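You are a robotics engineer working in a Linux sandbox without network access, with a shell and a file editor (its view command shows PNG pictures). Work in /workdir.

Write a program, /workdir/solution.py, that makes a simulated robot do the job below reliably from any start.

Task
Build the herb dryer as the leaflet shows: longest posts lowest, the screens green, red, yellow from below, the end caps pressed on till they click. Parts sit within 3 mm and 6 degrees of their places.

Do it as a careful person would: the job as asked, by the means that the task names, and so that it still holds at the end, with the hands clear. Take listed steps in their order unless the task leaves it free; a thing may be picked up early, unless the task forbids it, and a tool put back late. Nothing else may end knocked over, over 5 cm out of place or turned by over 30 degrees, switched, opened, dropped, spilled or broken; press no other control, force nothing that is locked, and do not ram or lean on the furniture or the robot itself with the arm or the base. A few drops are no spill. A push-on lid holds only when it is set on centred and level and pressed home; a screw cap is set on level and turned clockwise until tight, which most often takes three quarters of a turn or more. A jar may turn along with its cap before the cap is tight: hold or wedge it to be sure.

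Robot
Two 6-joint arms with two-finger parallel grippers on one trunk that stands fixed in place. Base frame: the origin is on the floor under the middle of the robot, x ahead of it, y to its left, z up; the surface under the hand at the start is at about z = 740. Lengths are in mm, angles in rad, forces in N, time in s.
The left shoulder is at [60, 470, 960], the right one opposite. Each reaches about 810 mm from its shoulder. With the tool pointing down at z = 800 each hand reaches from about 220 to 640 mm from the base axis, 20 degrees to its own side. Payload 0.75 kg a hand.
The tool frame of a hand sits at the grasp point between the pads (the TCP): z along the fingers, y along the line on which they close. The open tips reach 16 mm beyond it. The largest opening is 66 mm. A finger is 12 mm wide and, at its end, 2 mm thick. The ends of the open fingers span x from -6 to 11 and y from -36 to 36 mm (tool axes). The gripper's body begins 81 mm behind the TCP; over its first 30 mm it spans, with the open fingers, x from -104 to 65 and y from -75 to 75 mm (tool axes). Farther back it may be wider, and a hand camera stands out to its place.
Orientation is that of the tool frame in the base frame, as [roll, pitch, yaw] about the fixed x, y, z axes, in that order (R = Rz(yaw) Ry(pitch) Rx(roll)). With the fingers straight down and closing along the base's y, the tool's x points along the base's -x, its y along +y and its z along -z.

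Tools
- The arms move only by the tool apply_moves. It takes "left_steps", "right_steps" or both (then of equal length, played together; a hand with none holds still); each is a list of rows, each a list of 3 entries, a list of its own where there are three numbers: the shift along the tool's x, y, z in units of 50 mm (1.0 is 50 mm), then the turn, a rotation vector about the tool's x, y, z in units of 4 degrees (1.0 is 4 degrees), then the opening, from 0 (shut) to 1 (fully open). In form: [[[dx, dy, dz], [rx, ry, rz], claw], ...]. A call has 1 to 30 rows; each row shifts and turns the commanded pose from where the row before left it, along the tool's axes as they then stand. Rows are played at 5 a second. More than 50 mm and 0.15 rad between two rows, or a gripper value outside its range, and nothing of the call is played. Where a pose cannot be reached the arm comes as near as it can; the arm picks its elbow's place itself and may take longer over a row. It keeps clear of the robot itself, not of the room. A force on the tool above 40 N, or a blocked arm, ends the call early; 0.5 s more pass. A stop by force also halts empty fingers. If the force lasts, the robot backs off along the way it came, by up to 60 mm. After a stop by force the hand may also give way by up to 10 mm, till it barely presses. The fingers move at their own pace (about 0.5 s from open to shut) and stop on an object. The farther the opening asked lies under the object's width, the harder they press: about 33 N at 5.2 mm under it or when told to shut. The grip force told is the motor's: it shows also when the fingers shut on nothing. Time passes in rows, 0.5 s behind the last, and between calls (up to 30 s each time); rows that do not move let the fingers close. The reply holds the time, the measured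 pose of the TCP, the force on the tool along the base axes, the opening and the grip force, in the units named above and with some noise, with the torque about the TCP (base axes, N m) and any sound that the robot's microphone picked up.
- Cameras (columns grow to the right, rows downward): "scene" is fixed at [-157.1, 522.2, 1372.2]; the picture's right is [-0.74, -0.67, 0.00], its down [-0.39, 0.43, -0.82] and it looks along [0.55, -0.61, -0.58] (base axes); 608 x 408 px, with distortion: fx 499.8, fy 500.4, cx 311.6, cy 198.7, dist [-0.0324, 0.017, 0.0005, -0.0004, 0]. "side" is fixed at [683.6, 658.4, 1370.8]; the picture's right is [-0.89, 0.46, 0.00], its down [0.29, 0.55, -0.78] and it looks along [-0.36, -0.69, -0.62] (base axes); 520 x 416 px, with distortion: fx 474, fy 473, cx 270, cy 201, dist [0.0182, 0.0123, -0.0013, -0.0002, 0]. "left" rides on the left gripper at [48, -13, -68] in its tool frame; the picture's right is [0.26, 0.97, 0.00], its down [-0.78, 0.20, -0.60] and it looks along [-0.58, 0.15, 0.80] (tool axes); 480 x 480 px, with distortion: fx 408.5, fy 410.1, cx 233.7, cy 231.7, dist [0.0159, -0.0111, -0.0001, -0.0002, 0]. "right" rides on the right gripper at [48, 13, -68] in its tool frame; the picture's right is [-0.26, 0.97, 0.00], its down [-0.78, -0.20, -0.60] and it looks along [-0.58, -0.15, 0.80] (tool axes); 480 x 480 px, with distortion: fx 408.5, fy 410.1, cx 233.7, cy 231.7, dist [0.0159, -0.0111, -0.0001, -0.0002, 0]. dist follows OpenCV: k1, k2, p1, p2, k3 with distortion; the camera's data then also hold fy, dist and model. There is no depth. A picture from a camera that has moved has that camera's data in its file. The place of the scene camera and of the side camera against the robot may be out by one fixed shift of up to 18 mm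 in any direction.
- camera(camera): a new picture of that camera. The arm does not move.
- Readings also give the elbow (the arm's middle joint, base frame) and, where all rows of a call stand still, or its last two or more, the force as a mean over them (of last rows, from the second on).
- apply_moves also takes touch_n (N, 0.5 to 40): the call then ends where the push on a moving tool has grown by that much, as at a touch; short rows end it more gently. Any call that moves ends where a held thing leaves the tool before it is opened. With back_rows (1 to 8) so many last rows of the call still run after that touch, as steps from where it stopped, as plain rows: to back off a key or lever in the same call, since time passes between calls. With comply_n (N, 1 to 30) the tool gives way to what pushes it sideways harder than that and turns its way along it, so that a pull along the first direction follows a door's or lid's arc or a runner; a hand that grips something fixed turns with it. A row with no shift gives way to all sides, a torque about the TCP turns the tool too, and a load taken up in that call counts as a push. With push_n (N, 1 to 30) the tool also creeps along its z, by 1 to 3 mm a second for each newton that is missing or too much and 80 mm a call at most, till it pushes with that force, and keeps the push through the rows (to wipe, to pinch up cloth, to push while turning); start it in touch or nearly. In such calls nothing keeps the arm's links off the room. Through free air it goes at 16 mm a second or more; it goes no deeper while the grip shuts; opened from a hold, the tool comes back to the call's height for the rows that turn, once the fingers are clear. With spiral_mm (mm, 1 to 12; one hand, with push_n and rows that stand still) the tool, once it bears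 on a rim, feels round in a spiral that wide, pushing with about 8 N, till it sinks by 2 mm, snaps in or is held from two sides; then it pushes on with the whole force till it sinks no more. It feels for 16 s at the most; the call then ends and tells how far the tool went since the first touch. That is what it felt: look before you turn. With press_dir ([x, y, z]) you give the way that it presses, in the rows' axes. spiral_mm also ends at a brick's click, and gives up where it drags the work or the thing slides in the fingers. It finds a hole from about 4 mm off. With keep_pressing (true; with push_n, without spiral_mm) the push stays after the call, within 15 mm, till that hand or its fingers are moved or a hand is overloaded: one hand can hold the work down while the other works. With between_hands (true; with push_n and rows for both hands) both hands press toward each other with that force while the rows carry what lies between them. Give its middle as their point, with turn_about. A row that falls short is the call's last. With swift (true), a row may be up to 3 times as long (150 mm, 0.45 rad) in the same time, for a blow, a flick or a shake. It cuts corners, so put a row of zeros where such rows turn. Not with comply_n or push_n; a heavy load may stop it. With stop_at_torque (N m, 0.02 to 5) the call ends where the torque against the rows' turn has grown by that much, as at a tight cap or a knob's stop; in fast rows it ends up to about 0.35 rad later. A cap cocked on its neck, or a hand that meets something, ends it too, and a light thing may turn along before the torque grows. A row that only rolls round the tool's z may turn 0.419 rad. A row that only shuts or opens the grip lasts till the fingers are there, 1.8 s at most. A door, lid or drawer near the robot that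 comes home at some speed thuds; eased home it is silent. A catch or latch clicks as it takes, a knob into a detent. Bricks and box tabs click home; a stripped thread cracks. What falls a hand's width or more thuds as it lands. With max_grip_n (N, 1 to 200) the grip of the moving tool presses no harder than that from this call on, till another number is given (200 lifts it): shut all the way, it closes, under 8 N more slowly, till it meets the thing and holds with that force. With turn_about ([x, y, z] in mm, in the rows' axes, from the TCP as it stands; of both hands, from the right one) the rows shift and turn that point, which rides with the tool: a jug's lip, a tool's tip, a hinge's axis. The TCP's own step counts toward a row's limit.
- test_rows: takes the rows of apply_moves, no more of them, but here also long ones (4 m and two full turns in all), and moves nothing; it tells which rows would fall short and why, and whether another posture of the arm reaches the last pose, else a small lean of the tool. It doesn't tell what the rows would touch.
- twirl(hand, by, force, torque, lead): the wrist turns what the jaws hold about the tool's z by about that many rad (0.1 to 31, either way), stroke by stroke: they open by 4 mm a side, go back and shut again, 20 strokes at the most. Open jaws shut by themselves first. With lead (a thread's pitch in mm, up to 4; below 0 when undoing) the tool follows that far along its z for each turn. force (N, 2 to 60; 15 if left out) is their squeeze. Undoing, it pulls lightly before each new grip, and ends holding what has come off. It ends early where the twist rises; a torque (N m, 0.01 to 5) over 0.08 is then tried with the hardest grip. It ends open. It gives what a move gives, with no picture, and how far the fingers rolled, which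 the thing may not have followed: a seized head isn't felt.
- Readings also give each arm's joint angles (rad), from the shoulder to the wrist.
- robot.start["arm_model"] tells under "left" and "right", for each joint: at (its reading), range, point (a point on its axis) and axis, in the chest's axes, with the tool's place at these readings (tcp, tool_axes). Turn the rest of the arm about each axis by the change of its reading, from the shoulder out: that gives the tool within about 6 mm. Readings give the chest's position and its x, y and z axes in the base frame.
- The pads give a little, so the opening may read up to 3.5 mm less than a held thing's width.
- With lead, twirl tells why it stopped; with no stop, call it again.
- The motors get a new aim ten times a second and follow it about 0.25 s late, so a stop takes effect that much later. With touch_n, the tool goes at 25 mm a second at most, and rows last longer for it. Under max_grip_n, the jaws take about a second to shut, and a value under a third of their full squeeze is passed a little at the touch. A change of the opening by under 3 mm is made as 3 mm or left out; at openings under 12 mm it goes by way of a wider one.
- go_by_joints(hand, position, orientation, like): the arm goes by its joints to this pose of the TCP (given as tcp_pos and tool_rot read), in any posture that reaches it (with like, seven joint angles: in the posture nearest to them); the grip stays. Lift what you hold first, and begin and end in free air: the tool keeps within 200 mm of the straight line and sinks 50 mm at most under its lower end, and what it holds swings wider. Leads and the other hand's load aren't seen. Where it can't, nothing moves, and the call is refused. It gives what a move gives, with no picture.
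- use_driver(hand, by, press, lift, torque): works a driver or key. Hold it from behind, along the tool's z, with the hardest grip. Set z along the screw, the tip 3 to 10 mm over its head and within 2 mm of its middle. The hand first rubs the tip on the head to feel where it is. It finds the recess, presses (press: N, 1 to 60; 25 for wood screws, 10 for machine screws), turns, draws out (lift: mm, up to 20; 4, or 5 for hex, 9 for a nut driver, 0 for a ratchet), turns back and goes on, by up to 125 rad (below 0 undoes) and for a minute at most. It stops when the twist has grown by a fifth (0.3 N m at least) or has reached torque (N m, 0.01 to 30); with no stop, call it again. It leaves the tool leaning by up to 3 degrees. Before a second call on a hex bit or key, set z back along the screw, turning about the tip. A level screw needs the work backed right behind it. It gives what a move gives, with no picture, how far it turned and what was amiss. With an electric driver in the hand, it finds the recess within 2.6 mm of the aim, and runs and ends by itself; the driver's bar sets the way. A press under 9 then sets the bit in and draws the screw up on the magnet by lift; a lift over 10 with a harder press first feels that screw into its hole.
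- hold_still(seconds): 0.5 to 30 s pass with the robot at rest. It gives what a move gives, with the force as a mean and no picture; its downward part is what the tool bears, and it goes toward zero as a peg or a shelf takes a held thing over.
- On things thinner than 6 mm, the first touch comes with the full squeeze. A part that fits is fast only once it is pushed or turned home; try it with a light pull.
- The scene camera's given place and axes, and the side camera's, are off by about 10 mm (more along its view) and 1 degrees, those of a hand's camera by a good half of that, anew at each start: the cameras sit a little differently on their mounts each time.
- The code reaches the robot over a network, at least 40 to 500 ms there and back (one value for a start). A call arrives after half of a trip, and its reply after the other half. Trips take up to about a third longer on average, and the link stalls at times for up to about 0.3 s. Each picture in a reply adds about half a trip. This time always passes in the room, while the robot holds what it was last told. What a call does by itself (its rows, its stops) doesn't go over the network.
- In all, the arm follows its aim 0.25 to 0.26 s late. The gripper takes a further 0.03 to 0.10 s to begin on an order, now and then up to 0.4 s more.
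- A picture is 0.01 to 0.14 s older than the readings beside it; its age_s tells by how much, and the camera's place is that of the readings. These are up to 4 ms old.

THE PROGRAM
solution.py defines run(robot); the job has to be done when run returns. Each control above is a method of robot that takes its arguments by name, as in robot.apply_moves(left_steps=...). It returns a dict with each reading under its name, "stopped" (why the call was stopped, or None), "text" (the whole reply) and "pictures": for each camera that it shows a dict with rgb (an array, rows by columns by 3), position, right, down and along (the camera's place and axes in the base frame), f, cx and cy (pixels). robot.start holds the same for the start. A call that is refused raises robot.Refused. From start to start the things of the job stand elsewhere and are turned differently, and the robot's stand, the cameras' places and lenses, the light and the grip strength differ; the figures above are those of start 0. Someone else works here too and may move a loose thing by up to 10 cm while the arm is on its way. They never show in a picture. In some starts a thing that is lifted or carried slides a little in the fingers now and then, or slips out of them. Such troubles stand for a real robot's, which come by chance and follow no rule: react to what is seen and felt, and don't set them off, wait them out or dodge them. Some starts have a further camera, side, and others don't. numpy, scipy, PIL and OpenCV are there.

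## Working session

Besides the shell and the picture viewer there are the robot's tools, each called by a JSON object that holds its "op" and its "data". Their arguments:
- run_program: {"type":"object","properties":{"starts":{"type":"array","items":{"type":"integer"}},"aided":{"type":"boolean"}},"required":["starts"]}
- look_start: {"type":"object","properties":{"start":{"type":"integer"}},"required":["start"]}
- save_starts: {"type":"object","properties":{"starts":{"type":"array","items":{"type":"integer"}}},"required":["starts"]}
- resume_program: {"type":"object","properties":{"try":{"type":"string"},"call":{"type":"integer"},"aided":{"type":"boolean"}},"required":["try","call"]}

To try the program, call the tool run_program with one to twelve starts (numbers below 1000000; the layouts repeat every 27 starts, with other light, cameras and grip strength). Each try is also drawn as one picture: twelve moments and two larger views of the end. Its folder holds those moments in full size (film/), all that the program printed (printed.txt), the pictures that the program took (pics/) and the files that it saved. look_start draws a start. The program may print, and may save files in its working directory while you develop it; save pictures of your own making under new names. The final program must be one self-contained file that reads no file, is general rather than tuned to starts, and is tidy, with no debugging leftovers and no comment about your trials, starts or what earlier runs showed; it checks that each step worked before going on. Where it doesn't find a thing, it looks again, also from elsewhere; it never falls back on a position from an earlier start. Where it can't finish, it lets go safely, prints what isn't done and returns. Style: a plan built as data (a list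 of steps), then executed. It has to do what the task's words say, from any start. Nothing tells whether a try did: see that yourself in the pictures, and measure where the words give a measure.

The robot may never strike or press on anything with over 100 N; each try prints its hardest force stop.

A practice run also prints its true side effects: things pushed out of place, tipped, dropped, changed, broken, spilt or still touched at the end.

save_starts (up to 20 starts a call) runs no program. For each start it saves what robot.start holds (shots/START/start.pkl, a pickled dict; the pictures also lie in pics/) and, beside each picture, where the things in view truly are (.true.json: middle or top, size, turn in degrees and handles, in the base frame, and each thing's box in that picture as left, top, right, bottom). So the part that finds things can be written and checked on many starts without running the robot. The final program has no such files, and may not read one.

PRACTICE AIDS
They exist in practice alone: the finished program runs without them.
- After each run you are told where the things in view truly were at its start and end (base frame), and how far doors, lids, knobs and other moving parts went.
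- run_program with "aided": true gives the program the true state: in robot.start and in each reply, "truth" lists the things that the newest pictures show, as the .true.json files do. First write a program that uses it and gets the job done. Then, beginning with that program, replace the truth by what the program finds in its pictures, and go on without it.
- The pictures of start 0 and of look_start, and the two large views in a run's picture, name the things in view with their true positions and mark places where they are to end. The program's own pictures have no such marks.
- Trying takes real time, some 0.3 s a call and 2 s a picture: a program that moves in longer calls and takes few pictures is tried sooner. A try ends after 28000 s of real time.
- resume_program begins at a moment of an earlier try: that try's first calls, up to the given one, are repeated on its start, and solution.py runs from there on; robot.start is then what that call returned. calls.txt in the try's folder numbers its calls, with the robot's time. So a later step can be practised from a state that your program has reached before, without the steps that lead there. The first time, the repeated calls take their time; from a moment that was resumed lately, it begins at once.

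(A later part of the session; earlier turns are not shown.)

```bash
cd /workdir; cat mod/a_geom.py mod/a_shapes.py mod/b_kit.py
```

```text
"""Builds the herb dryer: posts, screens, cover and end caps, stacked as on the leaflet.

The hand cameras first calibrate both arms on the base plate and find the parts. The plan is a
list of steps; for each one a part is chosen, looked at, gripped, measured in the hand, set on its
pins and looked at again. Lengths are in mm, angles in rad; poses are 4 x 4 matrices.
"""
from collections import namedtuple
from itertools import product

import cv2
import numpy as np
from scipy.optimize import least_squares, linear_sum_assignment
from scipy.spatial.transform import Rotation


# ---------------------------------------------------------------- poses

UP = np.array([0.0, 0.0, 1.0])


def unit(v):
    v = np.asarray(v, float)
    return v / (np.linalg.norm(v, axis=-1, keepdims=True) + 1e-12)


def rot(v):
    return Rotation.from_rotvec(np.array(v, float)).as_matrix()


def rotvec(R):
    return Rotation.from_matrix(np.array(R, float)).as_rotvec()


def turn(axis, angle):
    """Rotation(s) about the x, y or z axis (0, 1, 2)."""
    c, s = np.cos(angle), np.sin(angle)
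    i, j = (axis + 1) % 3, (axis + 2) % 3
    R = np.zeros(np.shape(angle) + (3, 3))
    R[..., axis, axis] = 1
    R[..., i, i], R[..., i, j], R[..., j, i], R[..., j, j] = c, -s, s, c
    return R


def frame(R=np.eye(3), p=(0, 0, 0)):
    T = np.zeros(np.broadcast_shapes(np.shape(R)[:-2], np.shape(p)[:-1]) + (4, 4))
    T[..., :3, :3], T[..., :3, 3], T[..., 3, 3] = R, p, 1
    return T


def inv(T):
    R = np.swapaxes(T[..., :3, :3], -1, -2)
    return frame(R, -(R @ T[..., :3, 3:])[..., 0])


def apply(T, points):
    """Points (n, 3) carried by one pose, or by each of many."""
    moved = np.asarray(points, float) @ np.swapaxes(T[..., :3, :3], -1, -2)
    return moved + (T[:3, 3] if T.ndim == 2 else T[..., None, :3, 3])


def shifted(T, by):
    return frame(T[..., :3, :3], T[..., :3, 3] + by)


def nudge(x):
    """The pose of a small motion (turn, shift)."""
    return frame(rot(x[..., :3]), x[..., 3:])


def between(A, B):
    """The small motion (turn, shift) from A to B, in A's axes."""
    D = inv(A) @ B
    return np.concatenate([rotvec(D[..., :3, :3]), D[..., :3, 3]], -1)


def motion(A, B):
    """The small motion (turn, shift) from A to B, along the base axes."""
    return np.concatenate([rotvec(B[..., :3, :3] @ A[:3, :3].T), B[..., :3, 3] - A[:3, 3]], -1)


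def distance(a, b=0):
    return np.linalg.norm(np.asarray(a) - b, axis=-1)


# ---------------------------------------------------------------- kinematics

SIDE = {"left": 1, "right": -1}
SHOULDER = {hand: np.array([60.0, 470 * side, 960]) for hand, side in SIDE.items()}
READING_SIGNS = {"left": np.array([-1, 1, 1, -1, 1, -1]), "right": np.ones(6)}
UPPER_ARM, FOREARM, HAND = np.array([59.55, 0, 300]), 300.0, 199.75
JOINT_LOW = np.array([-3.054, -1.815, 0.035, -3.054, -1.8326, -3.054])
JOINT_HIGH = np.array([3.054, 1.2217, 3.107, 3.054, 2.199, 3.054])
FLANGE = turn(1, np.pi / 2)


def links(hand, q):
    """Elbow, wrist and tool pose for joint angles (..., 6)."""
    waist = turn(2, q[..., 0])
    elbow = SHOULDER[hand] + waist @ turn(1, q[..., 1]) @ UPPER_ARM
    forearm = waist @ turn(1, q[..., 1] + q[..., 2] - np.pi / 2)
    wrist = elbow + FOREARM * forearm[..., 0]
    R = forearm @ turn(0, q[..., 3]) @ turn(1, q[..., 4]) @ turn(0, q[..., 5]) @ FLANGE
    return elbow, wrist, frame(R, wrist + HAND * R[..., 2])


def forward(hand, q):
    return links(hand, q)[2]


def inverse(hand, T, bend=1):
    """Joint angles for tool poses, with the wrist bent one way or the other; NaN out of reach."""
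    w = T[..., :3, 3] - HAND * T[..., :3, 2] - SHOULDER[hand]
    radius, span, upper = np.hypot(w[..., 0], w[..., 1]), distance(w), distance(UPPER_ARM)
    cosine = (upper ** 2 + span ** 2 - FOREARM ** 2) / (2 * upper * span)
    lean = np.arctan2(radius, w[..., 2]) - np.arccos(np.where(np.abs(cosine) < 0.999, cosine, np.nan))
    waist = np.arctan2(w[..., 1], w[..., 0])
    shoulder = lean - np.arctan2(UPPER_ARM[0], UPPER_ARM[2])
    pitch = np.arctan2(upper * np.cos(lean) - w[..., 2], radius - upper * np.sin(lean))
    M = turn(1, -pitch) @ turn(2, -waist) @ T[..., :3, :3] @ FLANGE.T
    return np.stack([waist, shoulder, pitch + np.pi / 2 - shoulder,
                     np.arctan2(bend * M[..., 1, 0], -bend * M[..., 2, 0]),
                     bend * np.arccos(np.clip(M[..., 0, 0], -1, 1)),
                     np.arctan2(bend * M[..., 0, 1], bend * M[..., 0, 2])], -1)


def nearest_inverse(hand, T, near):
    first, second = inverse(hand, T, 1), inverse(hand, T, -1)
    return np.where((distance(first, near) <= distance(second, near))[..., None], first, second)


def joint_margin(q):
    """How far the joints are from their limits; below zero beyond them."""
    return np.nan_to_num(np.minimum(q - JOINT_LOW, JOINT_HIGH - q).min(-1), nan=-1)


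def jacobian(hand, q, held=np.eye(4)):
    """Turn and shift along the base axes, for each joint's motion, of a pose that rides on the tool."""
    T, moved = forward(hand, q) @ held, forward(hand, q + 1e-5 * np.eye(6)) @ held
    return motion(T, moved).T / 1e-5


# ---------------------------------------------------------------- solids and outlines

Outline = namedtuple("Outline", "points tangents")
Solid = namedtuple("Solid", "pose half round")


def box(low, high):
    low, high = np.array(low, float), np.array(high, float)
    return Solid(frame(p=(low + high) / 2), np.abs(high - low) / 2, False)


def cylinder(radius, bottom, top, at=(0, 0, 0)):
    return Solid(frame(p=at + UP * (bottom + top) / 2), np.array([radius, radius, (top - bottom) / 2]), True)


def moved_solids(T, solids):
    return [solid._replace(pose=T @ solid.pose) for solid in solids]


def gap_to(solid, points):
    """Signed distance of points from a solid."""
    p = np.abs(apply(inv(solid.pose), points))
    if solid.round:
        excess = np.stack([np.hypot(p[:, 0], p[:, 1]), p[:, 2]], -1) - solid.half[1:]
    else:
        excess = p - solid.half
    return distance(np.maximum(excess, 0)) + np.minimum(excess.max(-1), 0)


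def top_of(solid):
    return solid.pose[2, 3] + np.abs(solid.pose[2, :3]) @ solid.half


def joined(outlines):
    return Outline(*(np.vstack(column) for column in zip(*outlines)))


def carried(T, outline):
    return Outline(apply(T, outline.points), outline.tangents @ T[:3, :3].T)


def chosen(table, which):
    """Some rows of an outline or of another table."""
    return type(table)(*(column[which] for column in table))


def thinned(outline, count):
    return chosen(outline, np.linspace(0, len(outline.points) - 1, min(count, len(outline.points))).astype(int))


def edge(a, b, step):
    a, b = np.array(a, float), np.array(b, float)
    count = max(int(distance(a, b) / step + 0.5), 1)
    return Outline(a + (np.arange(count)[:, None] + 0.5) / count * (b - a), np.tile(unit(b - a), (count, 1)))


def arc(radius, z, angles, at=(0, 0, 0)):
    c, s = np.cos(angles), np.sin(angles)
    return Outline(np.c_[radius * c, radius * s, z + 0 * c] + at, np.c_[-s, c, 0 * c])


def ring_angles(radius, step):
    count = max(8, int(2 * np.pi * radius / step))
    return (np.arange(count) + 0.5) * 2 * np.pi / count


def rectangle(a, b, z, step):
    corners = [(a, b, z), (-a, b, z), (-a, -b, z), (a, -b, z)]
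    return [edge(p, q, step) for p, q in zip(corners, corners[1:] + corners[:1])]


def block_edges(a, b, bottom, top):
    upright = [edge((s * a, t * b, bottom), (s * a, t * b, top), 3) for s in (1, -1) for t in (1, -1)]
    return rectangle(a, b, top, 3) + rectangle(a, b, bottom, 5) + upright


def turned_outline(profile, eye, step):
    """The silhouette and the sharp rims of a solid of revolution, as seen from `eye`."""
    away, facing = np.hypot(eye[0], eye[1]) + 1e-9, np.arctan2(eye[1], eye[0])
    slopes, parts = np.diff(profile, axis=0), []
    for (r, z), (dr, dz) in zip(profile, slopes):
        cosine = (r + dr / dz * (eye[2] - z)) / away if dz > 0 else 1
        if abs(cosine) < 1:
            for angle in facing + np.arccos(cosine) * np.array([1, -1]):
                out = np.array([np.cos(angle), np.sin(angle), 0])
                parts.append(edge(r * out + z * UP, (r + dr) * out + (z + dz) * UP, step))
    for (r, z), below, above in zip(profile[1:], slopes, slopes[1:]):
        angles = ring_angles(r, step)
        lower, upper = (dz * (away * np.cos(angles) - r) > dr * (eye[2] - z) for dr, dz in (below, above))
        if below[0] * above[1] > below[1] * above[0]:
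            parts.append(arc(r, z, facing + angles[(lower | upper) if below @ above == 0 else (lower != upper)]))
    return joined(parts)


def hidden(eye, points, solids):
    """Which points lie behind one of the solids."""
    behind = np.zeros(len(points), bool)
    for solid in solids:
        T, half = inv(solid.pose), solid.half - 0.3
        start = apply(T, eye)
        ray = apply(T, points) - start + 1e-9
        ends = (np.array([-half, half])[:, None] - start) / ray
        enter, leave = ends.min(0), ends.max(0)
        if solid.round:
            square = (ray[:, :2] ** 2).sum(1)
            middle = -(ray[:, :2] @ start[:2]) / square
            spread = np.sqrt(np.maximum(middle ** 2 - (start[:2] @ start[:2] - half[0] ** 2) / square, 0))
            enter[:, :2], leave[:, :2] = (middle - spread)[:, None], (middle + spread)[:, None]
        behind |= np.maximum(enter.max(1), 0) < np.minimum(leave.min(1), 1)
    return behind


# ---------------------------------------------------------------- the kit and the gripper

TABLE, MAT, SLATS, PLATE_TOP = 740.0, 752.0, 760.0, 772.0
CORNERS = np.array([[46.0, 70, 0], [46, -70, 0], [-46, 70, 0], [-46, -70, 0]])
POST_RADIUS, PIN_RADIUS, HOLE_RADIUS, CHAMFER, STUD_HEIGHT = 10.0, 4.0, 4.5, 1.5, 10.5
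BEVEL = 0.4     # edges are eased, so they show this far inside

Grasps = namedtuple("Grasps", "pose width opening cost threading")     # threading: the further cost of setting it on a pin


def balls(xs, ys, zs, radius):
    return np.array(list(product(xs, ys, zs, [radius])), float)


def gripper_balls(hand):
    """Balls (x, y, z, radius) that cover the shut gripper, and the way each moves as it opens."""
    finger = [balls([-1, 4, 9], [0, 2], [16], 0)]
    for z in (12, 7, 1, -6, -14, -23, -33, -44, -56, -68):
        back = min(16 - z, 66)
        radius = 1 + 0.14 * back
        low, high = -1 - 0.44 * back + radius, 9 + 0.31 * back - radius
        finger.append(balls(np.linspace(low, high, 4), [0.08 * back + radius], [z], radius))
    finger = np.vstack(finger)
    body = np.vstack([balls([-7, 9], np.linspace(-64, 64, 9), [-85], 14),
                      balls([52], [-14 * SIDE[hand]], [-80, -98], 16),
                      balls([30], [-7 * SIDE[hand]], [-98], 16),
                      balls([-96, -76, -56], [-12, 12], [-108, -124], 17),
                      balls([0], [0], [-130, -160, -200], 43)])
    opens = np.repeat([0.5, -0.5, 0], [len(finger), len(finger), len(body)])
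    return np.vstack([finger, finger * [1, -1, 1, 1], body]), opens


def pinch(point, along, tilt, flip, depth):
    """Tool pose that grips `point`, leaning by `tilt` toward `along`, the tips `depth` past it."""
    z = np.sin(tilt) * np.asarray(along, float) - np.cos(tilt) * UP
    y = flip * np.cross(UP, along)
    R = np.stack([np.cross(y, z), y, z], -1)
    return frame(R, point - R @ [3.5, 0, 16 - depth])


def grasp_table(rows):
    return Grasps(*(np.array(column) for column in zip(*rows)))


class Turned:
    """A part that is round about its z axis: a post or a cap. The origin is under its foot."""
    round = True

    def __init__(self, name, colour, profile, seat, pin, squeeze):
        self.name, self.colour, self.seat, self.pin, self.squeeze = name, np.array(colour), seat, pin, squeeze
        self.profile, self.count, self.anchor = np.array(profile, float), 4, seat / 2 * UP
        self.radius, self.height = self.profile.max(0)
        self.core = np.outer(np.linspace(5, seat - 5, 4), UP)
        self.solids = [cylinder(min(r, next_r), z, next_z)
                       for (r, z), (next_r, next_z) in zip(profile, profile[1:]) if next_z > z]
        heights = np.linspace(self.radius - 2, seat - self.radius + 2, 4)
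        ring = np.linspace(0, 2 * np.pi, 8, endpoint=False)
        self.balls = np.vstack([balls([0], [0], heights, self.radius - 2)]
                               + [balls([self.radius * np.cos(a)], [self.radius * np.sin(a)], [0, seat], 0)
                                  for a in ring])
        if self.height > seat + 1:
            self.balls = np.vstack([self.balls, balls([0], [0], np.linspace(seat, self.height - 4, 4), 4)])

    def outline(self, eye):
        whole = turned_outline(self.profile, eye, np.clip(distance(eye) / 90, 1, 2.5))
        return chosen(whole, ~hidden(eye, whole.points, self.solids))

    def rests(self, fallen):
        """The turns in which it may rest, and the height of its anchor in each."""
        if not fallen:
            return [(np.eye(3), self.seat / 2)]
        lying = [(turn(2, yaw) @ turn(1, np.pi / 2), self.radius) for yaw in np.radians(np.arange(0, 360, 12))]
        return lying + [(turn(0, np.pi), self.seat / 2)] * (self is CAP)

    def grasps(self, lying=False):
        """Ways to hold it, up to a turn about its axis. It threads best when held high and steeply, the camera behind."""
        body, rows = 2 * self.radius, []
        places = [(9, body, 0, 0), (11.5, body, 0.4, 0)]
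        if self is not CAP:
            makeshifts = [(6, body), (15, body)] if lying else [(self.height - 9, 2 * PIN_RADIUS)]
            places = [(self.seat - 11, body, 0, 0), (self.seat - 6, body, 0.5, 0)] + [(*at, 1, np.inf) for at in makeshifts]
        depths = [(6, 0), (3.5, 1.5), (1.5, 4)] if lying else [(10, 0), (6, 0.6), (3.5, 2.5)]
        tilts = np.radians(np.r_[30:111:10, 115:146:5] if lying else np.r_[10:51:10, 55:71:5])
        for (z, width, a, threading), (depth, b), (gap, c), tilt, flip in product(places, depths, [(9, 0), (5.5, 0.6)], tilts, (1, -1)):
            threading += 5 * max(tilt - 0.5, 0) + 0.5 * (flip < 0) if tilt < 1.3 else np.inf
            rows.append((pinch(z * UP, (1, 0, 0), tilt, flip, depth), width, width + 2 * gap, a + b + c, threading))
        return grasp_table(rows)

    def presses(self):
        """Poses in which the shut fingertips stand just over its top."""
        return grasp_table([(pinch(self.height * UP + [3, 0, 6], (1, 0, 0), tilt, 1, 0), 0, 0, 5 * tilt, 0)
                            for tilt in np.radians(np.arange(0, 61, 10))])


class Frame:
    """A screen or the cover. The origin is under its middle, its long sides run along y."""
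    round, squeeze = False, 200
    half = np.array([57.0, 81.0])

    def __init__(self, name, colour, seat, pin, handle=False):
        self.name, self.colour, self.seat, self.pin, self.handle = name, np.array(colour), seat, pin, handle
        self.count, self.anchor = 1, np.array([51, 0, seat])
        self.height, self.core = seat + 18 * handle, np.array([(51, 0, seat), (-51, 0, seat), (0, 75, seat), (0, -75, seat)])
        (a, b), signs = self.half, (1, -1)
        self.solids = ([box((s * a, -b, 0), (s * (a - 12), b, seat)) for s in signs]
                       + [box((-a, s * b, 0), (a, s * (b - 12), seat)) for s in signs]
                       + [box((s * a, t * b, 0), (s * (a - 22), t * (b - 22), seat)) for s in signs for t in signs]
                       + [box((-a, -b, 0), (a, b, 1.5))])
        top = seat - BEVEL / 2
        lines = block_edges(a, b, BEVEL / 2, top) + [arc(HOLE_RADIUS, top, ring_angles(HOLE_RADIUS, 2), c) for c in CORNERS]
        for s, t in product(signs, signs):
            rim = np.array([(a - 12, 8 * handle), (a - 12, b - 22), (a - 22, b - 22), (a - 22, b - 12), (0, b - 12)])
            rim = np.c_[rim * [s, t], np.full(5, top)]
            lines += [edge(p, q, 3) for p, q in zip(rim, rim[1:])]
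        if handle:
            self.solids += [box((-a, -8, 0), (a, 8, seat)), box((-22, -6, seat), (22, 6, self.height))]
            lines += block_edges(22, 6, seat, self.height)
        self.lines = joined(lines)
        r = min(seat / 2, 6)
        self.balls = np.vstack([balls(np.linspace(r - a, a - r, 8), np.linspace(r - b, b - r, 11), [r], r),
                                balls([-a, a], [-b, b], [0, seat], 0)])

    def outline(self, eye):
        return chosen(self.lines, ~hidden(eye, self.lines.points, self.solids))

    def rests(self, fallen):
        """The turns in which it may rest, and the height of its anchor in each."""
        return [(turn(2, yaw), self.seat + (SLATS - MAT) * (not fallen)) for yaw in np.radians(np.arange(-90, 90, 5))]

    def grasps(self, lying=False):
        """Ways to hold it: a screen by a wall, the cover by its handle."""
        x, y = np.eye(3)[:2]
        if self.handle:
            places = [((0, 0, self.seat + 10), x, 12, 0), ((0, 0, self.seat + 10), y, 44, 2)]
        else:
            places = [(s * 51 * x + t * y + 11 * UP, y, 12, abs(t) / 12) for s in (1, -1) for t in range(-30, 31, 10)]
            places += [(s * 75 * y + t * x + 11 * UP, x, 12, 1 + abs(t) / 10) for s in (1, -1) for t in (-10, 0, 10)]
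        rows = []
        for (point, along, width, cost), tilt, flip in product(places, np.radians(np.arange(-65, 66, 5)), (1, -1)):
            T = pinch(np.array(point, float), along, tilt, flip, 8)
            tips = apply(T, [[-1, 0, 16], [9, 0, 16]])[:, 2].min()
            rows.append((shifted(T, (point[2] - 6.5 - tips) * UP), width, width + 18, cost, 0))
        return grasp_table(rows)


class Plate:
    """The base plate with its studs. The origin is in the middle of its top."""
    name, height = "base plate", 0
    half = np.array([64.8, 89.6])
    stud = np.array([(0, 0), (3.8, 0), (3.8, STUD_HEIGHT - CHAMFER), (3.8 - CHAMFER, STUD_HEIGHT), (0, STUD_HEIGHT)])
    solids = [box((*-half, MAT - PLATE_TOP), (*half, -BEVEL))] + [cylinder(3.8, 0, STUD_HEIGHT - CHAMFER, c) for c in CORNERS]
    lines = joined(block_edges(*half, MAT - PLATE_TOP + BEVEL, -BEVEL))

    def outline(self, eye):
        whole = joined([self.lines] + [carried(frame(p=c), turned_outline(self.stud, eye - c, 1.2)) for c in CORNERS])
        return chosen(whole, ~hidden(eye, whole.points, self.solids))


class Mat:
    """The work mat. The origin is in the middle of its top."""
    name, height = "mat", 0
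    half = np.array([170.0, 400])
    solids = [box((*-half, TABLE - MAT), (*half, 0))]

    def outline(self, eye):
        return joined(rectangle(*self.half, 0, 8))


def post(name, colour, body, length):
    profile = [(0, BEVEL), (POST_RADIUS, BEVEL), (POST_RADIUS, body - BEVEL), (PIN_RADIUS, body - BEVEL),
               (PIN_RADIUS, length - CHAMFER), (PIN_RADIUS - CHAMFER, length), (0, length)]
    return Turned(name, colour, profile, seat=body, pin=STUD_HEIGHT, squeeze=14)


# Colours are red, green and blue as multiples of the plate's grey. The next part rests at the height
# `seat`; `pin` is how far a part slides down over the pins that it is set on.
PLATE, MAT_SLAB = Plate(), Mat()
LONG = post("long post", (1.02, 0.64, 0.39), 56, 84)
MEDIUM = post("medium post", (1.6, 1.28, 0.91), 42, 70)
SHORT = post("short post", (0.53, 0.41, 0.35), 28, 65)
CAP = Turned("end cap", (0.55, 0.92, 1.42), [(0, BEVEL), (10.45, BEVEL), (10.45, 13.4), (8.1, 19), (0, 19)],
             seat=19, pin=10, squeeze=200)
GREEN = Frame("green screen", (0.8, 1.5, 0.92), seat=18, pin=28)
RED = Frame("red screen", (1.75, 0.53, 0.67), seat=18, pin=28)
YELLOW = Frame("yellow screen", (2.35, 1.9, 0.52), seat=18, pin=37)
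COVER = Frame("muslin cover", (2.3, 2.25, 2.15), seat=9, pin=19, handle=True)
KINDS = (GREEN, RED, YELLOW, COVER, LONG, MEDIUM, SHORT, CAP)
```

```bash
cd /workdir; cat mod/c_arm.py
```

```text
# ---------------------------------------------------------------- one arm

FULL_OPENING = 66.0
LAG = np.array([[-2, 7, -3, -3, -1, -3], [3, 50, 13, 3, 6, 3]]) / 1000     # reading less aim: rising, falling
FINE = np.array([0.5, 0.5, 0.7, 2, 1.5, 3]) / 1000                         # joint errors not worth a move
DOUBT = np.array([[1, 2, 3, 2, 3, 3], [1.5, 6, 5, 3, 3.5, 3]]) / 1000      # scatter of a step: onward, reversed
STIFFNESS = np.array([43, 265, 227, 10.4, 37, 10.4]) * 1000                # of the joints, in N mm per rad
SUBSETS = np.array(list(product((0, 1), repeat=6))[1:])


class Trouble(Exception):
    """A step did not go as planned."""


class NoWay(Trouble):
    """There is no free way to a posture; nothing has moved."""


class Arm:
    """Moves one arm along joint paths, making up for its friction and for the errors of its readings."""

    def __init__(self, robot, hand):
        self.robot, self.hand, self.other, self.cap = robot, hand, None, None
        self.offsets, self.base = np.zeros(6), np.zeros(3)
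        self.lag, self.way = LAG.copy(), np.zeros(6)
        self.opening = FULL_OPENING
        self.note(robot.start)
        self.aim = self.q

    def note(self, reply):
        """Takes the joint angles that agree best with the readings of the joints and of the tool."""
        hand, weights = self.hand, np.array([300, 300, 300, 10, 10, 10])
        reading = frame(Rotation.from_euler("xyz", reply[hand + "_tool_rot"]).as_matrix(), reply[hand + "_tcp_pos"])
        q = np.delete(reply[hand + "_joint angles"], 2) * READING_SIGNS[hand]
        A = np.vstack([weights[:, None] * jacobian(hand, q), 100 * np.eye(6)])
        error = np.r_[weights * motion(forward(hand, q), reading), np.zeros(6)]
        self.q = q + np.linalg.lstsq(A, error, rcond=None)[0]
        self.width, self.force = reply[hand + "_grip_width"], np.array(reply[hand + "_contact_force"])

    def order(self, control, **arguments):
        reply = getattr(self.robot, control)(**arguments)
        self.note(reply)
        self.other.note(reply)
        if self.cap and "snap" in str(reply.get("heard")):
            self.cap.clicked = True
        if reply["stopped"]:
            self.aim = self.q
            raise Trouble("the %s arm was stopped: %s" % (self.hand, reply["stopped"]))

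    def pose(self, q=None):
        """Where the tool truly is at these readings."""
        return shifted(forward(self.hand, (self.q if q is None else q) + self.offsets), self.base)

    def solve(self, T, bend):
        """The readings at which the tool is truly at T."""
        return inverse(self.hand, shifted(T, -self.base), bend) - self.offsets

    def solve_near(self, T, q=None):
        near = (self.q if q is None else q) + self.offsets
        return nearest_inverse(self.hand, shifted(T, -self.base), near) - self.offsets

    def lags(self, q):
        """Reading less aim, rising and falling; the shoulder's grows with the reach."""
        reach = distance(links(self.hand, q)[1][:2], SHOULDER[self.hand][:2]) - 450
        return self.lag + np.outer([1.5e-5, 1e-4], [0, reach, 0, 0, 0, 0])

    def aims_for(self, path):
        """Aims that lead the joints through the path, and which joints move."""
        at, aim, moved, aims = self.q, self.aim, np.zeros(6, bool), []
        for q in path:
            moves = np.abs(q - at) > FINE
            self.way, moved = np.where(moves, np.sign(q - at), self.way), moved | moves
            lag = np.where(self.way > 0, *self.lags(q))
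            if not aims and len(path) > 1:
                aims.append(np.where(moves, at - lag, aim))
            aim, at = np.where(moves, q - lag, aim), np.where(moves, q, at)
            aims.append(aim)
        return list(np.clip(aims, JOINT_LOW + 0.005, JOINT_HIGH - 0.005)), moved

    def learn_lag(self, moved):
        surprise = self.q - self.aim - self.lags(self.q)
        self.lag += 0.5 * np.clip(surprise, -0.02, 0.02) * (moved & (self.way == [[1], [-1]]))

    def play(self, aims, **options):
        """Sends rows that lead through the aims."""
        fine = [self.aim]
        for aim in aims:
            step = between(forward(self.hand, fine[-1]), forward(self.hand, aim))
            count = int(max(distance(step[3:]) / 44, distance(step[:3]) / 0.13)) + 1
            fine += list(np.linspace(fine[-1], aim, count + 1)[1:])
        poses, claw = forward(self.hand, np.array(fine)), float(self.opening / FULL_OPENING)
        rows = [[(step[3:] / 50).tolist(), (np.degrees(step[:3]) / 4).tolist(), claw]
                for step in between(poses[:-1], poses[1:])]
        for first in range(0, len(rows), 30):
            self.order("apply_moves", **{self.hand + "_steps": rows[first:first + 30]}, **options)
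        self.aim = aims[-1]

    def follow(self, path, free=True):
        """Goes through the joint path; in free air it learns the lag from where the joints end."""
        aims, moved = self.aims_for(path)
        self.play(aims)
        if free:
            if distance(self.pose()[:3, 3], self.pose(path[-1])[:3, 3]) > 25:
                raise Trouble("the %s arm fell short" % self.hand)
            self.learn_lag(moved)

    def line(self, T, step=20.0):
        """The joint path on which the tool goes straight to T; near the wrist's dead point its turn gives way."""
        start, weights = self.pose(), np.array([100, 100, 100, 1, 1, 1])
        change = motion(start, T)
        count = int(min(max(distance(change[3:]) / step, distance(change[:3]) / 0.06), 25)) + 1
        path = [self.q]
        for part in np.arange(1, count + 1)[:, None] / count * change:
            goal, q = frame(rot(part[:3]) @ start[:3, :3], start[:3, 3] + part[3:]), path[-1]
            for _ in range(3):
                A = np.vstack([weights[:, None] * jacobian(self.hand, q + self.offsets), 5 * np.eye(6)])
                error = np.r_[weights * motion(self.pose(q), goal), 5 * (path[-1] - q)]
                q = np.clip(q + np.linalg.lstsq(A, error, rcond=None)[0], JOINT_LOW, JOINT_HIGH)
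            if distance(weights * motion(self.pose(q), goal)) > 6 or np.abs(q - path[-1]).max() > 0.5:
                raise Trouble("out of reach")
            path.append(q)
        return path[1:]

    def go(self, T, step=20.0, free=True):
        self.follow(self.line(T, step), free)

    def trim(self, held, goal, weights, free=True):
        """A small move of a pose that rides on the tool toward its goal, by the joints that follow best."""
        error = weights * motion(self.pose() @ held, goal)
        J = weights[:, None] * jacobian(self.hand, self.q + self.offsets, held)
        A = J * SUBSETS[:, None]
        moves = np.linalg.solve(A.transpose(0, 2, 1) @ A + 20 * np.eye(6), (error @ A)[..., None])[..., 0]
        doubt = np.where(np.sign(moves) == self.way, *DOUBT) * SUBSETS * distance(J.T)
        best = np.argmin(((moves @ J.T - error) ** 2 + 0.5 * doubt ** 2).sum(1))
        self.follow([self.q + moves[best]], free)

    def swing(self, q, halvings=3):
        """Goes by the joints through free air, in legs that keep near the straight line."""
        tips = forward(self.hand, np.linspace(self.q, q, 9))[:, :3, 3]
        bow, sink = distance(tips, np.linspace(tips[0], tips[-1], 9)).max(), tips[[0, -1], 2].min() - tips[:, 2].min()
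        if not halvings or (bow < 100 and sink < 30):
            aim = self.aims_for([q])[0][0]
            T = forward(self.hand, aim)
            try:
                self.order("go_by_joints", hand=self.hand, position=T[:3, 3].tolist(),
                           orientation=Rotation.from_matrix(T[:3, :3]).as_euler("xyz").tolist(),
                           like=np.insert(aim * READING_SIGNS[self.hand], 2, 0).tolist())
                self.aim = aim
                return
            except self.robot.Refused as refusal:
                if not halvings:
                    raise Trouble("the %s arm finds no way: %s" % (self.hand, refusal))
        self.swing((self.q + q) / 2, halvings - 1)
        self.swing(q, halvings - 1)

    def bear_down(self, enough):
        """Pushes straight down ever harder until `enough()`, then eases off. The shoulder drives; the other joints
        get just what the push asks of them, so that their friction holds them still."""
        q, (rising, falling) = self.q, self.lags(self.q)
        rest, give = q - (rising + falling) / 2, -jacobian(self.hand, q)[5] / STIFFNESS
        driven = np.where(np.arange(6) == 1, q - rising, rest)
        for force in np.arange(4, 35, 3):
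            self.play([driven + force * give] * 2)
            strayed = motion(self.pose(q), self.pose())[3:]
            LOG_('  push', force, strayed, self.force, 1000 * (self.q - q), enough())
            if enough() or distance(self.force) > 34 or distance(strayed[:2]) > 5 or strayed[2] < -7:
                break
        self.play(list(np.linspace(self.aim, rest, 4)[1:]))

    def grip(self, opening, **options):
        self.opening = opening
        self.play([self.aim] * 2, **options)
```

```bash
cd /workdir; cat mod/d_vision.py mod/d_xcalib.py mod/e_plan.py
```

```text
# ---------------------------------------------------------------- pictures

Fit = namedtuple("Fit", "pose share seen information")
GAMMA = 2.2
SCATTER = np.vstack([np.zeros(6), np.random.default_rng(0).normal(size=(1000, 6))])


class View:
    """A picture without its distortion, with the camera's pose and the pixels that no finger hides."""

    def __init__(self, picture):
        self.focal = np.array([picture["f"], picture.get("fy", picture["f"])])
        self.centre = np.array([picture["cx"], picture["cy"]])
        self.size = np.array(picture["rgb"].shape[1::-1])
        K = np.array([[self.focal[0], 0, self.centre[0]], [0, self.focal[1], self.centre[1]], [0, 0, 1]])
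        lens = np.array(picture.get("dist", np.zeros(5)), float)
        grid = cv2.initUndistortRectifyMap(K, lens, None, K, tuple(self.size.tolist()), cv2.CV_32FC1)
        light = cv2.remap((picture["rgb"].astype(np.float32) / 255) ** GAMMA, *grid, cv2.INTER_CUBIC,
                          borderMode=cv2.BORDER_REPLICATE)
        self.light = np.maximum(cv2.GaussianBlur(light, (0, 0), 0.7), 0)
        self.image = 255 * self.light ** (1 / GAMMA)
        u, _, vt = np.linalg.svd(np.c_[picture["right"], picture["down"], picture["along"]])
        self.pose = frame(u @ vt, picture["position"])
        self.free = np.ones(light.shape[:2], bool)
        self.fields = {}

    def pixels(self, points):
        """Where points in the camera's axes show."""
        return points[..., :2] / np.maximum(points[..., 2:], 1) * self.focal + self.centre

    def at(self, layer, pixels):
        index = np.clip(np.round(pixels), 0, self.size - 1).astype(int)
        return layer[index[..., 1], index[..., 0]]

    def project(self, points):
        """Where points in the base frame show."""
        return self.pixels(apply(inv(self.pose), points))

    def shows(self, pixels):
        return ((pixels > 3) & (pixels < self.size - 4)).all(-1) & self.at(self.free, pixels)

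    def sample(self, pixels):
        flat = pixels.astype(np.float32).reshape(len(pixels), -1, 2)
        found = cv2.remap(self.light, flat, None, cv2.INTER_LINEAR, borderMode=cv2.BORDER_REPLICATE)
        return found.reshape(pixels.shape[:-1] + (3,))

    def field(self, blur):
        """Edge strength (0 to 1) with twice the edge's direction as its phase, spread over `blur` pixels."""
        if not self.fields:
            smooth = cv2.GaussianBlur(self.image, (0, 0), 0.8)
            gx, gy = (cv2.Sobel(smooth, cv2.CV_32F, dx, 1 - dx) / 8 for dx in (1, 0))
            square = ((gy - 1j * gx) ** 2).sum(2)
            strength = np.sqrt(np.abs(square))
            grain = np.percentile(strength[self.free], 30)
            around = cv2.GaussianBlur(np.minimum(strength, 4 + grain), (0, 0), 4)
            sharp = np.maximum(strength - 0.6 * around - grain, 0)
            self.fields[0] = (square / (strength ** 2 + 1e-6) * sharp / (sharp + 1.5) * self.free).astype(np.complex64)
        if blur not in self.fields:
            pairs = self.fields[0][..., None].view(np.float32)
            self.fields[blur] = cv2.GaussianBlur(pairs, (0, 0), blur).view(np.complex64)[..., 0] * np.hypot(1, blur / 2, dtype=np.float32)
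        return self.fields[blur]

    def edges(self, pixels, normals, reach):
        """Offset along each normal to the likeliest edge, and that edge's contrast."""
        steps = np.arange(-reach - 2, reach + 2.01, 0.5)
        across = pixels[:, None] + steps[:, None] * normals[:, None]
        along = normals[:, None, ::-1] * [-1, 1]
        profile = sum(self.sample(across + k * along) for k in (-1, 0, 1)) / 3
        slope, steps = distance(profile[:, 3:], profile[:, :-3]) / 1.5, (steps[3:] + steps[:-3]) / 2
        peaks = (slope[:, 1:-1] >= slope[:, :-2]) & (slope[:, 1:-1] > slope[:, 2:])
        level = (profile[:, 4:-1] + profile[:, 1:-4]).mean(2) / 2 + 0.004
        contrast = peaks * slope[:, 1:-1] * 255 / GAMMA * level ** (1 / GAMMA - 1)
        merit = np.sqrt(contrast) * np.exp(-0.5 * (steps[1:-1] / (0.8 * reach + 0.5)) ** 2)
        rows, best = np.arange(len(pixels)), merit.argmax(1) + 1
        before, peak, after = (slope[rows, best + k] for k in (-1, 0, 1))
        finer = np.clip(0.5 * (before - after) / np.minimum(before - 2 * peak + after, -1e-9), -0.5, 0.5)
        return steps[best] + 0.5 * finer, contrast[rows, best - 1]

    def match(self, T, outline, blur):
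        """For many poses in the camera's axes: the outline's summed edge response and its length in view."""
        field, (width, height) = self.field(blur), self.size
        K = np.array([[self.focal[0], 0, self.centre[0]], [0, self.focal[1], self.centre[1]], [0, 0, 1]])
        points = np.c_[outline.points, np.ones(len(outline.points))].T.astype(np.float32)
        tangents = outline.tangents.T.astype(np.float32)
        sums, lengths, chunk = np.zeros(len(T)), np.zeros(len(T)), 40000 // points.shape[1] + 1
        for i in range(0, len(T), chunk):
            P = (K @ T[i:i + chunk, :3]).astype(np.float32).transpose(1, 0, 2).reshape(-1, 4)
            x, y, z = (P @ points).reshape(3, -1, points.shape[1])
            dx, dy, dz = (P[:, :3] @ tangents).reshape(3, -1, points.shape[1])
            z = np.maximum(z, 1)
            u, v = x / z, y / z
            way = ((dx - u * dz) + 1j * (dy - v * dz)) / np.float32(self.focal[0])
            inside = (u > 2) & (u < width - 3) & (v > 2) & (v < height - 3)
            index = np.where(inside, (v + 0.5).astype(np.int32) * width + (u + 0.5).astype(np.int32), 0)
            length = np.abs(way) * (inside & self.free.take(index))
            response = (field.take(index) * np.conj(way * way)).real / (np.abs(way) ** 2 + 1e-6)
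            sums[i:i + chunk], lengths[i:i + chunk] = (response * length).sum(1), length.sum(1)
        return sums, lengths

    def align(self, outline_from, T, spread, reaches, start=None):
        """Fits a model's pose in the camera's axes to the edges; it is expected within `spread` of T."""
        prior, expected, T = np.diag(np.asarray(spread, float) ** -2), T, T if start is None else start
        for reach in reaches:
            points, tangents = outline_from(inv(T)[:3, 3])
            seen = apply(T, points)
            pixels = self.pixels(seen)
            way = (self.pixels(seen + 0.01 * tangents @ T[:3, :3].T) - pixels) * 100
            keep = self.shows(pixels) & (seen[:, 2] > 25)
            if keep.sum() < 6:
                return Fit(T, 0.0, 0.0, 0 * prior)
            points, seen, pixels, way = points[keep], seen[keep], pixels[keep], way[keep]
            length = distance(way) * seen[:, 2] / self.focal[0]
            normals = unit(way[:, ::-1] * [1, -1])
            offsets, contrast = self.edges(pixels, normals, reach)
            scaled = normals * self.focal / seen[:, 2:]
            gradient = np.c_[scaled, -(scaled * seen[:, :2]).sum(1) / seen[:, 2]] @ T[:3, :3]
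            J, strayed = np.c_[np.cross(points, gradient), gradient], between(expected, T)
            trust, misses = 2 * np.minimum(length, 1) * np.minimum(contrast / 5, 1) ** 2, offsets
            for _ in range(5):
                weights = trust / (1 + (misses / (0.2 * reach + 0.1)) ** 2)
                information = J.T @ (weights[:, None] * J)
                change = np.linalg.solve(information + prior, J.T @ (weights * offsets) - prior @ strayed)
                misses = offsets - J @ change
            T = T @ nudge(change)
        self.last = pixels, misses, contrast, points
        hits = (np.abs(misses) < 1) * np.minimum(contrast / 3, 1)
        return Fit(T, (hits * length).sum() / length.sum(), length.sum(), information)


def merits(sights, changes, blur, enough=None):
    """How well a model matches for each change of its pose; a sight is a view, an outline and a pose in the camera's axes."""
    sums, lengths = sum(np.array(view.match(T @ changes, outline, blur)) for view, outline, T in sights)
    return sums / (lengths + (enough or 0.3 * lengths.max() + 1e-6))


def climb(sights, spread, blurs):
    """Searches in ever tighter clouds for the change of a model's pose that matches the edges best."""
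    middle, shape = np.zeros(6), np.eye(6)
    for blur in blurs:
        tries = middle + SCATTER @ shape.T
        elite = tries[np.argsort(0.002 * (tries ** 2).sum(1) - merits(sights, nudge(tries * spread), blur))[:25]]
        middle = elite[0]
        shape = np.linalg.cholesky(0.7 * np.cov(elite.T) + 0.05 * shape @ shape.T)
    return nudge(middle * spread)


def finger_outline(width):
    """The fingers' straight edges, in the tool's axes."""
    parts = []
    for side in (1, -1):
        outer, back, near, far, root = np.array([(8.6, 1.9, 16.06), (13.45, 12.5, -8), (8.6, -0.14, 16.06),
                                                 (-1.25, -0.14, 16.06), (-21.6, 5.6, -40)]) * [1, side, 1]
        lines = joined([edge(outer, back, 1.2), edge(near, far, 1.2), edge(far, root, 1.8)])
        parts.append(carried(frame(p=(0, side * width / 2, 0)), lines))
    return joined(parts)


def mask_fingers(view, mount, width):
    """Marks the pixels that the fingers hide."""
    corners = np.array([(8.6, 1.9, 16), (8.6, -0.1, 16), (-1.3, -0.1, 16), (-1.3, 2, 16), (-33, 9, -70),
                        (13.5, 12.5, -8), (18, 3.5, -20), (17, 20, -22)])
    knuckle = np.array([(18, 4, -22), (17, 19, -22), (24, 4.5, -29), (24, 19, -29), (29, 6, -42), (29, 22, -42),
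                        (24, 7, -58), (-33, 9, -70), (-33, 40, -70)])
    mask = np.zeros(view.free.shape, np.uint8)
    for side, part in product((1, -1), (corners, knuckle)):
        pixels = view.pixels(apply(inv(mount), (part + [0, width / 2, 0]) * [1, side, 1]))
        cv2.fillConvexPoly(mask, cv2.convexHull(np.round(pixels).astype(np.int32)), 1)
    view.free = cv2.dilate(mask, np.ones((9, 9))) == 0


# ---------------------------------------------------------------- the hand cameras

Sighting = namedtuple("Sighting", "q pose root")
CALIBRATION_SPREAD = np.array([0.06, 0.008, 0.008, 0.04, 0.04, 0.04, 40, 40, 15, 0.006, 0.006, 0.006, 6, 6, 6])


def grid(*ranges):
    """All combinations of the values from -limit to limit, for each (limit, step)."""
    axes = [np.arange(-int(limit / step), int(limit / step) + 1) * step for limit, step in ranges]
    return np.stack(np.meshgrid(*axes, indexing="ij"), -1).reshape(-1, len(axes))


def about(pivot, outline_from):
    """The same model with `pivot` as its origin."""
    return lambda eye: carried(inv(pivot), outline_from(apply(pivot, eye)))


def best_match(view, T, outline, blur):
    return T[np.argmax(merits([(view, outline, np.eye(4))], T, blur))]


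def sighting(q, pose, information, noise):
    loosened = np.linalg.solve(np.eye(6) + information * np.repeat(noise, 3) ** 2, information)
    values, vectors = np.linalg.eigh((loosened + loosened.T) / 2)
    return Sighting(q, pose, np.sqrt(np.maximum(values, 0))[:, None] * vectors.T)


class Eye:
    """A hand camera. From its sightings of the fingers and the plate it calibrates itself and its arm."""

    def __init__(self, arm):
        self.arm = arm
        self.blank = View(arm.robot.start["pictures"][arm.hand])
        self.told_mount = self.mount = inv(arm.pose()) @ self.blank.pose
        mask_fingers(self.blank, self.mount, FULL_OPENING)
        self.of_fingers, self.of_plate, self.greys = [], [], []
        self.errors = np.zeros(15)

    def look(self):
        arm = self.arm
        arm.order("hold_still", seconds=0.7)
        view = View(arm.robot.camera(camera=arm.hand)["pictures"][arm.hand])
        view.q, view.width, view.grey = arm.q, arm.width, np.median(self.greys or [np.ones(3)], axis=0)
        self.place(view)
        return view

    def place(self, view):
        view.pose = self.arm.pose(view.q) @ self.mount
        mask_fingers(view, self.mount, view.width)

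    def would_show(self, camera, points, solids):
        """Which points a picture from this pose of the camera would show."""
        return self.blank.shows(self.blank.pixels(apply(inv(camera), points))) & ~hidden(camera[:3, 3], points, solids)

    def sight_fingers(self, view):
        """Finds the camera's place on the gripper from the edges of the open fingers."""
        view.free, view.fields = np.ones_like(view.free), {}
        outline = carried(inv(self.mount), finger_outline(view.width))
        start = np.eye(4)
        if not self.of_fingers:
            start = best_match(view, frame(p=grid((15, 0.8), (15, 0.8), (14, 2))), thinned(outline, 50), 3)
        fit = view.align(lambda eye: outline, np.eye(4), [0.008] * 3 + [8] * 3, (8, 6, 4, 3, 2, 2), start)
        if fit.share > 0.6:
            self.of_fingers.append(sighting(None, self.mount @ inv(fit.pose), fit.information, (0.001, 0.15)))
            self.calibrate()
        view.fields = {}
        self.place(view)

    def sight_plate(self, view, plate):
        """Finds the camera's pose from the plate; true if it showed well."""
        model = about(inv(plate) @ view.pose, PLATE.outline)
        if not self.of_plate:
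            found = find_plate(view)
            if found is None:
                return False
            start = found @ inv(plate) @ view.pose
        else:
            outline = thinned(model(np.zeros(3)), 120)
            start = best_match(view, frame(rot(grid((0.09, 0.006), (0.09, 0.006), (0.06, 0.02)))), outline, 2.5)
            middle = frame(p=(inv(view.pose) @ plate)[:3, 3])
            sight = view, carried(inv(middle), outline), start @ middle
            start = start @ middle @ climb([sight], [0.02, 0.02, 0.015, 2, 2, 6], (2.5, 2.5, 1.5, 1.5)) @ inv(middle)
        fit = view.align(model, start, [0.08] * 3 + [30] * 3, (5, 4, 3, 2, 2))
        if fit.share < 0.65 or fit.seen < 100:
            return False
        self.of_plate.append(sighting(view.q, view.pose @ inv(fit.pose), fit.information, (0.0007, 0.2)))
        self.calibrate()
        self.place(view)
        pixels = view.project(apply(plate, np.c_[grid((40, 20), (60, 20)), np.zeros(35)]))
        self.greys += list(view.at(view.image, pixels)[view.shows(pixels)])
        return True

    def misses(self, errors):
        mount, misses = self.told_mount @ nudge(errors[9:]), [errors / CALIBRATION_SPREAD]
        misses += [s.root @ between(mount, s.pose) for s in self.of_fingers]
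        if self.of_plate:
            q, poses, roots = (np.array(column) for column in zip(*self.of_plate))
            cameras = shifted(forward(self.arm.hand, q + errors[:6]), errors[6:9]) @ mount
            misses.append((roots @ between(cameras, poses)[..., None]).ravel())
        return np.concatenate(misses)

    def drop_outliers(self):
        """Forgets the sightings of the plate that disagree with the rest."""
        while self.of_plate:
            misses = distance(self.misses(self.errors)[-6 * len(self.of_plate):].reshape(-1, 6))
            LOG_('cal', self.arm.hand, len(self.of_fingers), misses, np.degrees(self.errors[:6]), self.errors[6:9])
            if misses.max() < 12:
                return
            del self.of_plate[misses.argmax()]
            self.calibrate()

    def calibrate(self):
        for loss in ("linear", "soft_l1"):
            self.errors = least_squares(self.misses, self.errors, x_scale=CALIBRATION_SPREAD, loss=loss, f_scale=2).x
        self.arm.offsets, self.arm.base = self.errors[:6], self.errors[6:9]
        self.mount = self.told_mount @ nudge(self.errors[9:])


def find_plate(view):
    """The plate's pose in the camera's axes, or None."""
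    spots = grid((260, 6), (420, 6)) + [520, 0]
    spots = np.vstack([np.c_[spots, np.full(len(spots), PLATE_TOP + z)] for z in (-30, 0, 30)])
    brightness = view.image.mean(2)
    plain = cv2.blur(np.abs(view.field(0)), (9, 9)) < 0.12
    grey = plain & (np.ptp(view.image, axis=2) < 0.25 * brightness) & (brightness < 1.2 * np.median(brightness[view.free]))
    middle = np.c_[grid((36, 18), (36, 18)), np.zeros(25)]
    pixels = view.pixels(apply(inv(view.pose), spots[:, None] + middle))
    shown = view.shows(pixels)
    spots = spots[(shown.sum(1) > 18) & ((shown & view.at(grey, pixels)).sum(1) > 0.8 * shown.sum(1))]
    outline, found = joined(rectangle(*PLATE.half, 0, 22)), []
    for yaw in np.radians(np.arange(-90, 90, 6) if len(spots) else []):
        T = inv(view.pose) @ frame(turn(2, yaw), spots)
        sums, lengths = view.match(T, outline, 4)
        merits = sums / (lengths + 8)
        for _ in range(3):
            best = merits.argmax()
            found.append((merits[best], T[best]))
            merits[distance(spots[:, :2], spots[best, :2]) < 60] = -1
    found.sort(key=lambda candidate: -candidate[0])
    near = [T @ climb([(view, thinned(PLATE.outline(inv(T)[:3, 3]), 120), T)], [0.05, 0.05, 0.04, 8, 8, 12],
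                      (4, 4, 2.5, 2.5, 1.5, 1.5)) for _, T in found[:5]]
    fits = [view.align(PLATE.outline, T, [0.08] * 3 + [30] * 3, (5, 4, 3, 2, 2)) for T in near]
    fits = [fit for fit in fits if fit.share > 0.74 and fit.seen > 130]
    if not fits:
        return None
    T = max(fits, key=lambda fit: fit.share).pose
    return T if (view.pose @ T)[0, 0] > 0 else T @ frame(turn(2, np.pi))


# ---------------------------------------------------------------- planning grasps and ways

FAR = 25.0      # gaps wider than this count as free


def least_gaps(T, spheres, solids, floor=TABLE):
    """For each pose, how near its balls (shared, or a set for each pose) come to the solids."""
    centres = (T[:, None, :3, :3] @ spheres[..., :3, None])[..., 0] + T[:, None, :3, 3]
    radii = np.broadcast_to(spheres[..., 3], centres.shape[:2]).ravel()
    centres = centres.reshape(-1, 3)
    gaps = np.minimum(centres[:, 2] - radii - floor, FAR)
    if solids:
        low = np.flatnonzero(centres[:, 2] - radii < max(top_of(solid) for solid in solids) + FAR)
        x, y, z = centres[low].T
        reach = radii[low] + FAR
        least, most = centres[low].min(0, initial=1e4) - 70, centres[low].max(0, initial=-1e4) + 70
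        for solid in solids:
            middle, extent = solid.pose[:3, 3], np.abs(solid.pose[:3, :3]) @ solid.half
            if (middle + extent < least).any() or (middle - extent > most).any():
                continue
            near = low[(np.abs(x - middle[0]) < extent[0] + reach) & (np.abs(y - middle[1]) < extent[1] + reach)
                       & (z < middle[2] + extent[2] + reach)]
            gaps[near] = np.minimum(gaps[near], gap_to(solid, centres[near]) - radii[near])
    return gaps.reshape(len(T), spheres.shape[-2])


def opened(hand, opening):
    spheres, opens = GRIPPER[hand]
    return spheres + np.asarray(opening)[..., None, None] * opens[:, None] * [0, 1, 0, 0]


GRIPPER = {hand: gripper_balls(hand) for hand in SIDE}
ALLOWANCE = np.clip((16 - GRIPPER["left"][0][:, 2]) / 6, 0.8, 6)      # the least gap that each ball must keep


def crowding(gaps):
    """The cost of coming near things; infinite at a touch."""
    least = gaps.min(-1)
    return np.where(least > 0, 12 / (2.5 + np.abs(least)), np.inf)


def posture_cost(q):
    margin = joint_margin(q)
    q = np.nan_to_num(q)
    cost = (0.06 / (0.02 + np.abs(margin)) + 0.25 / (0.05 + np.abs(q[..., 4])) + 0.35 / np.maximum(q[..., 2] - 0.2, 0.01)
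            + 0.5 * np.abs(q[..., 3]) + 0.15 * np.abs(q[..., 5]))
    return np.where(margin > 0.02, cost, np.inf)


def way_in(T):
    """The direction from which the open fingers come down on a part."""
    return unit(UP - T[..., :3, 1] * T[..., 2:3, 1])


def stations(arm, kind, pose, grasps, solids, rise=40):
    """For each grasp of a part at this pose: the cost, and the joint angles of the best posture from which it can rise."""
    spins = np.radians(np.arange(0, 360, 10 if abs(pose[2, 2]) > 0.5 else 5) if kind.round else [0])
    T = (pose @ frame(turn(2, spins)))[None] @ grasps.pose[:, None]
    grasp, spin = np.nonzero((T[..., 2, 2] < -0.2) & (np.abs(T[..., 2, 1]) < 0.55))
    T = T[grasp, spin]
    q = np.stack([arm.solve(T, bend) for bend in (1, -1)], 1)
    raised = np.stack([arm.solve(shifted(T, rise * UP), bend) for bend in (1, -1)], 1)
    cost = (posture_cost(q) + posture_cost(raised)) / 2 + 5 * T[:, 2:3, 1] ** 2
    cost[np.nan_to_num(np.abs(raised - q).max(-1)) > 0.5] = np.inf
    for height in (0, 8, 18, 35):
        left = np.flatnonzero(np.isfinite(cost).any(1))
        for some in (left[first:first + 400] for first in range(0, len(left), 400)):
            at = shifted(T[some], height * way_in(T[some]))
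            gaps = least_gaps(at, opened(arm.hand, grasps.opening[grasp[some]]), solids) - ALLOWANCE
            cost[some] += crowding(gaps)[:, None] * (0.2 if height else 1)
    costs, postures = np.full((len(grasps.cost), len(spins), 2), np.inf), np.zeros((len(grasps.cost), len(spins), 2, 6))
    costs[grasp, spin], postures[grasp, spin] = cost, np.nan_to_num(q)
    best = np.arange(len(costs)), costs.reshape(len(costs), -1).argmin(1)
    return costs.reshape(len(costs), -1)[best], postures.reshape(len(costs), -1, 6)[best]


def forearm_gaps(arm, q, solids):
    """For each posture, how near the forearm comes to the solids."""
    elbow, wrist, _ = links(arm.hand, q + arm.offsets)
    centres = wrist[:, None] + np.linspace(0.15, 1, 6)[:, None] * (elbow - wrist)[:, None] + arm.base
    spheres = np.concatenate([centres, np.full(centres.shape[:2] + (1,), 38.0)], -1)
    return least_gaps(frame(p=np.zeros((len(q), 3))), spheres, solids).min(1)
```

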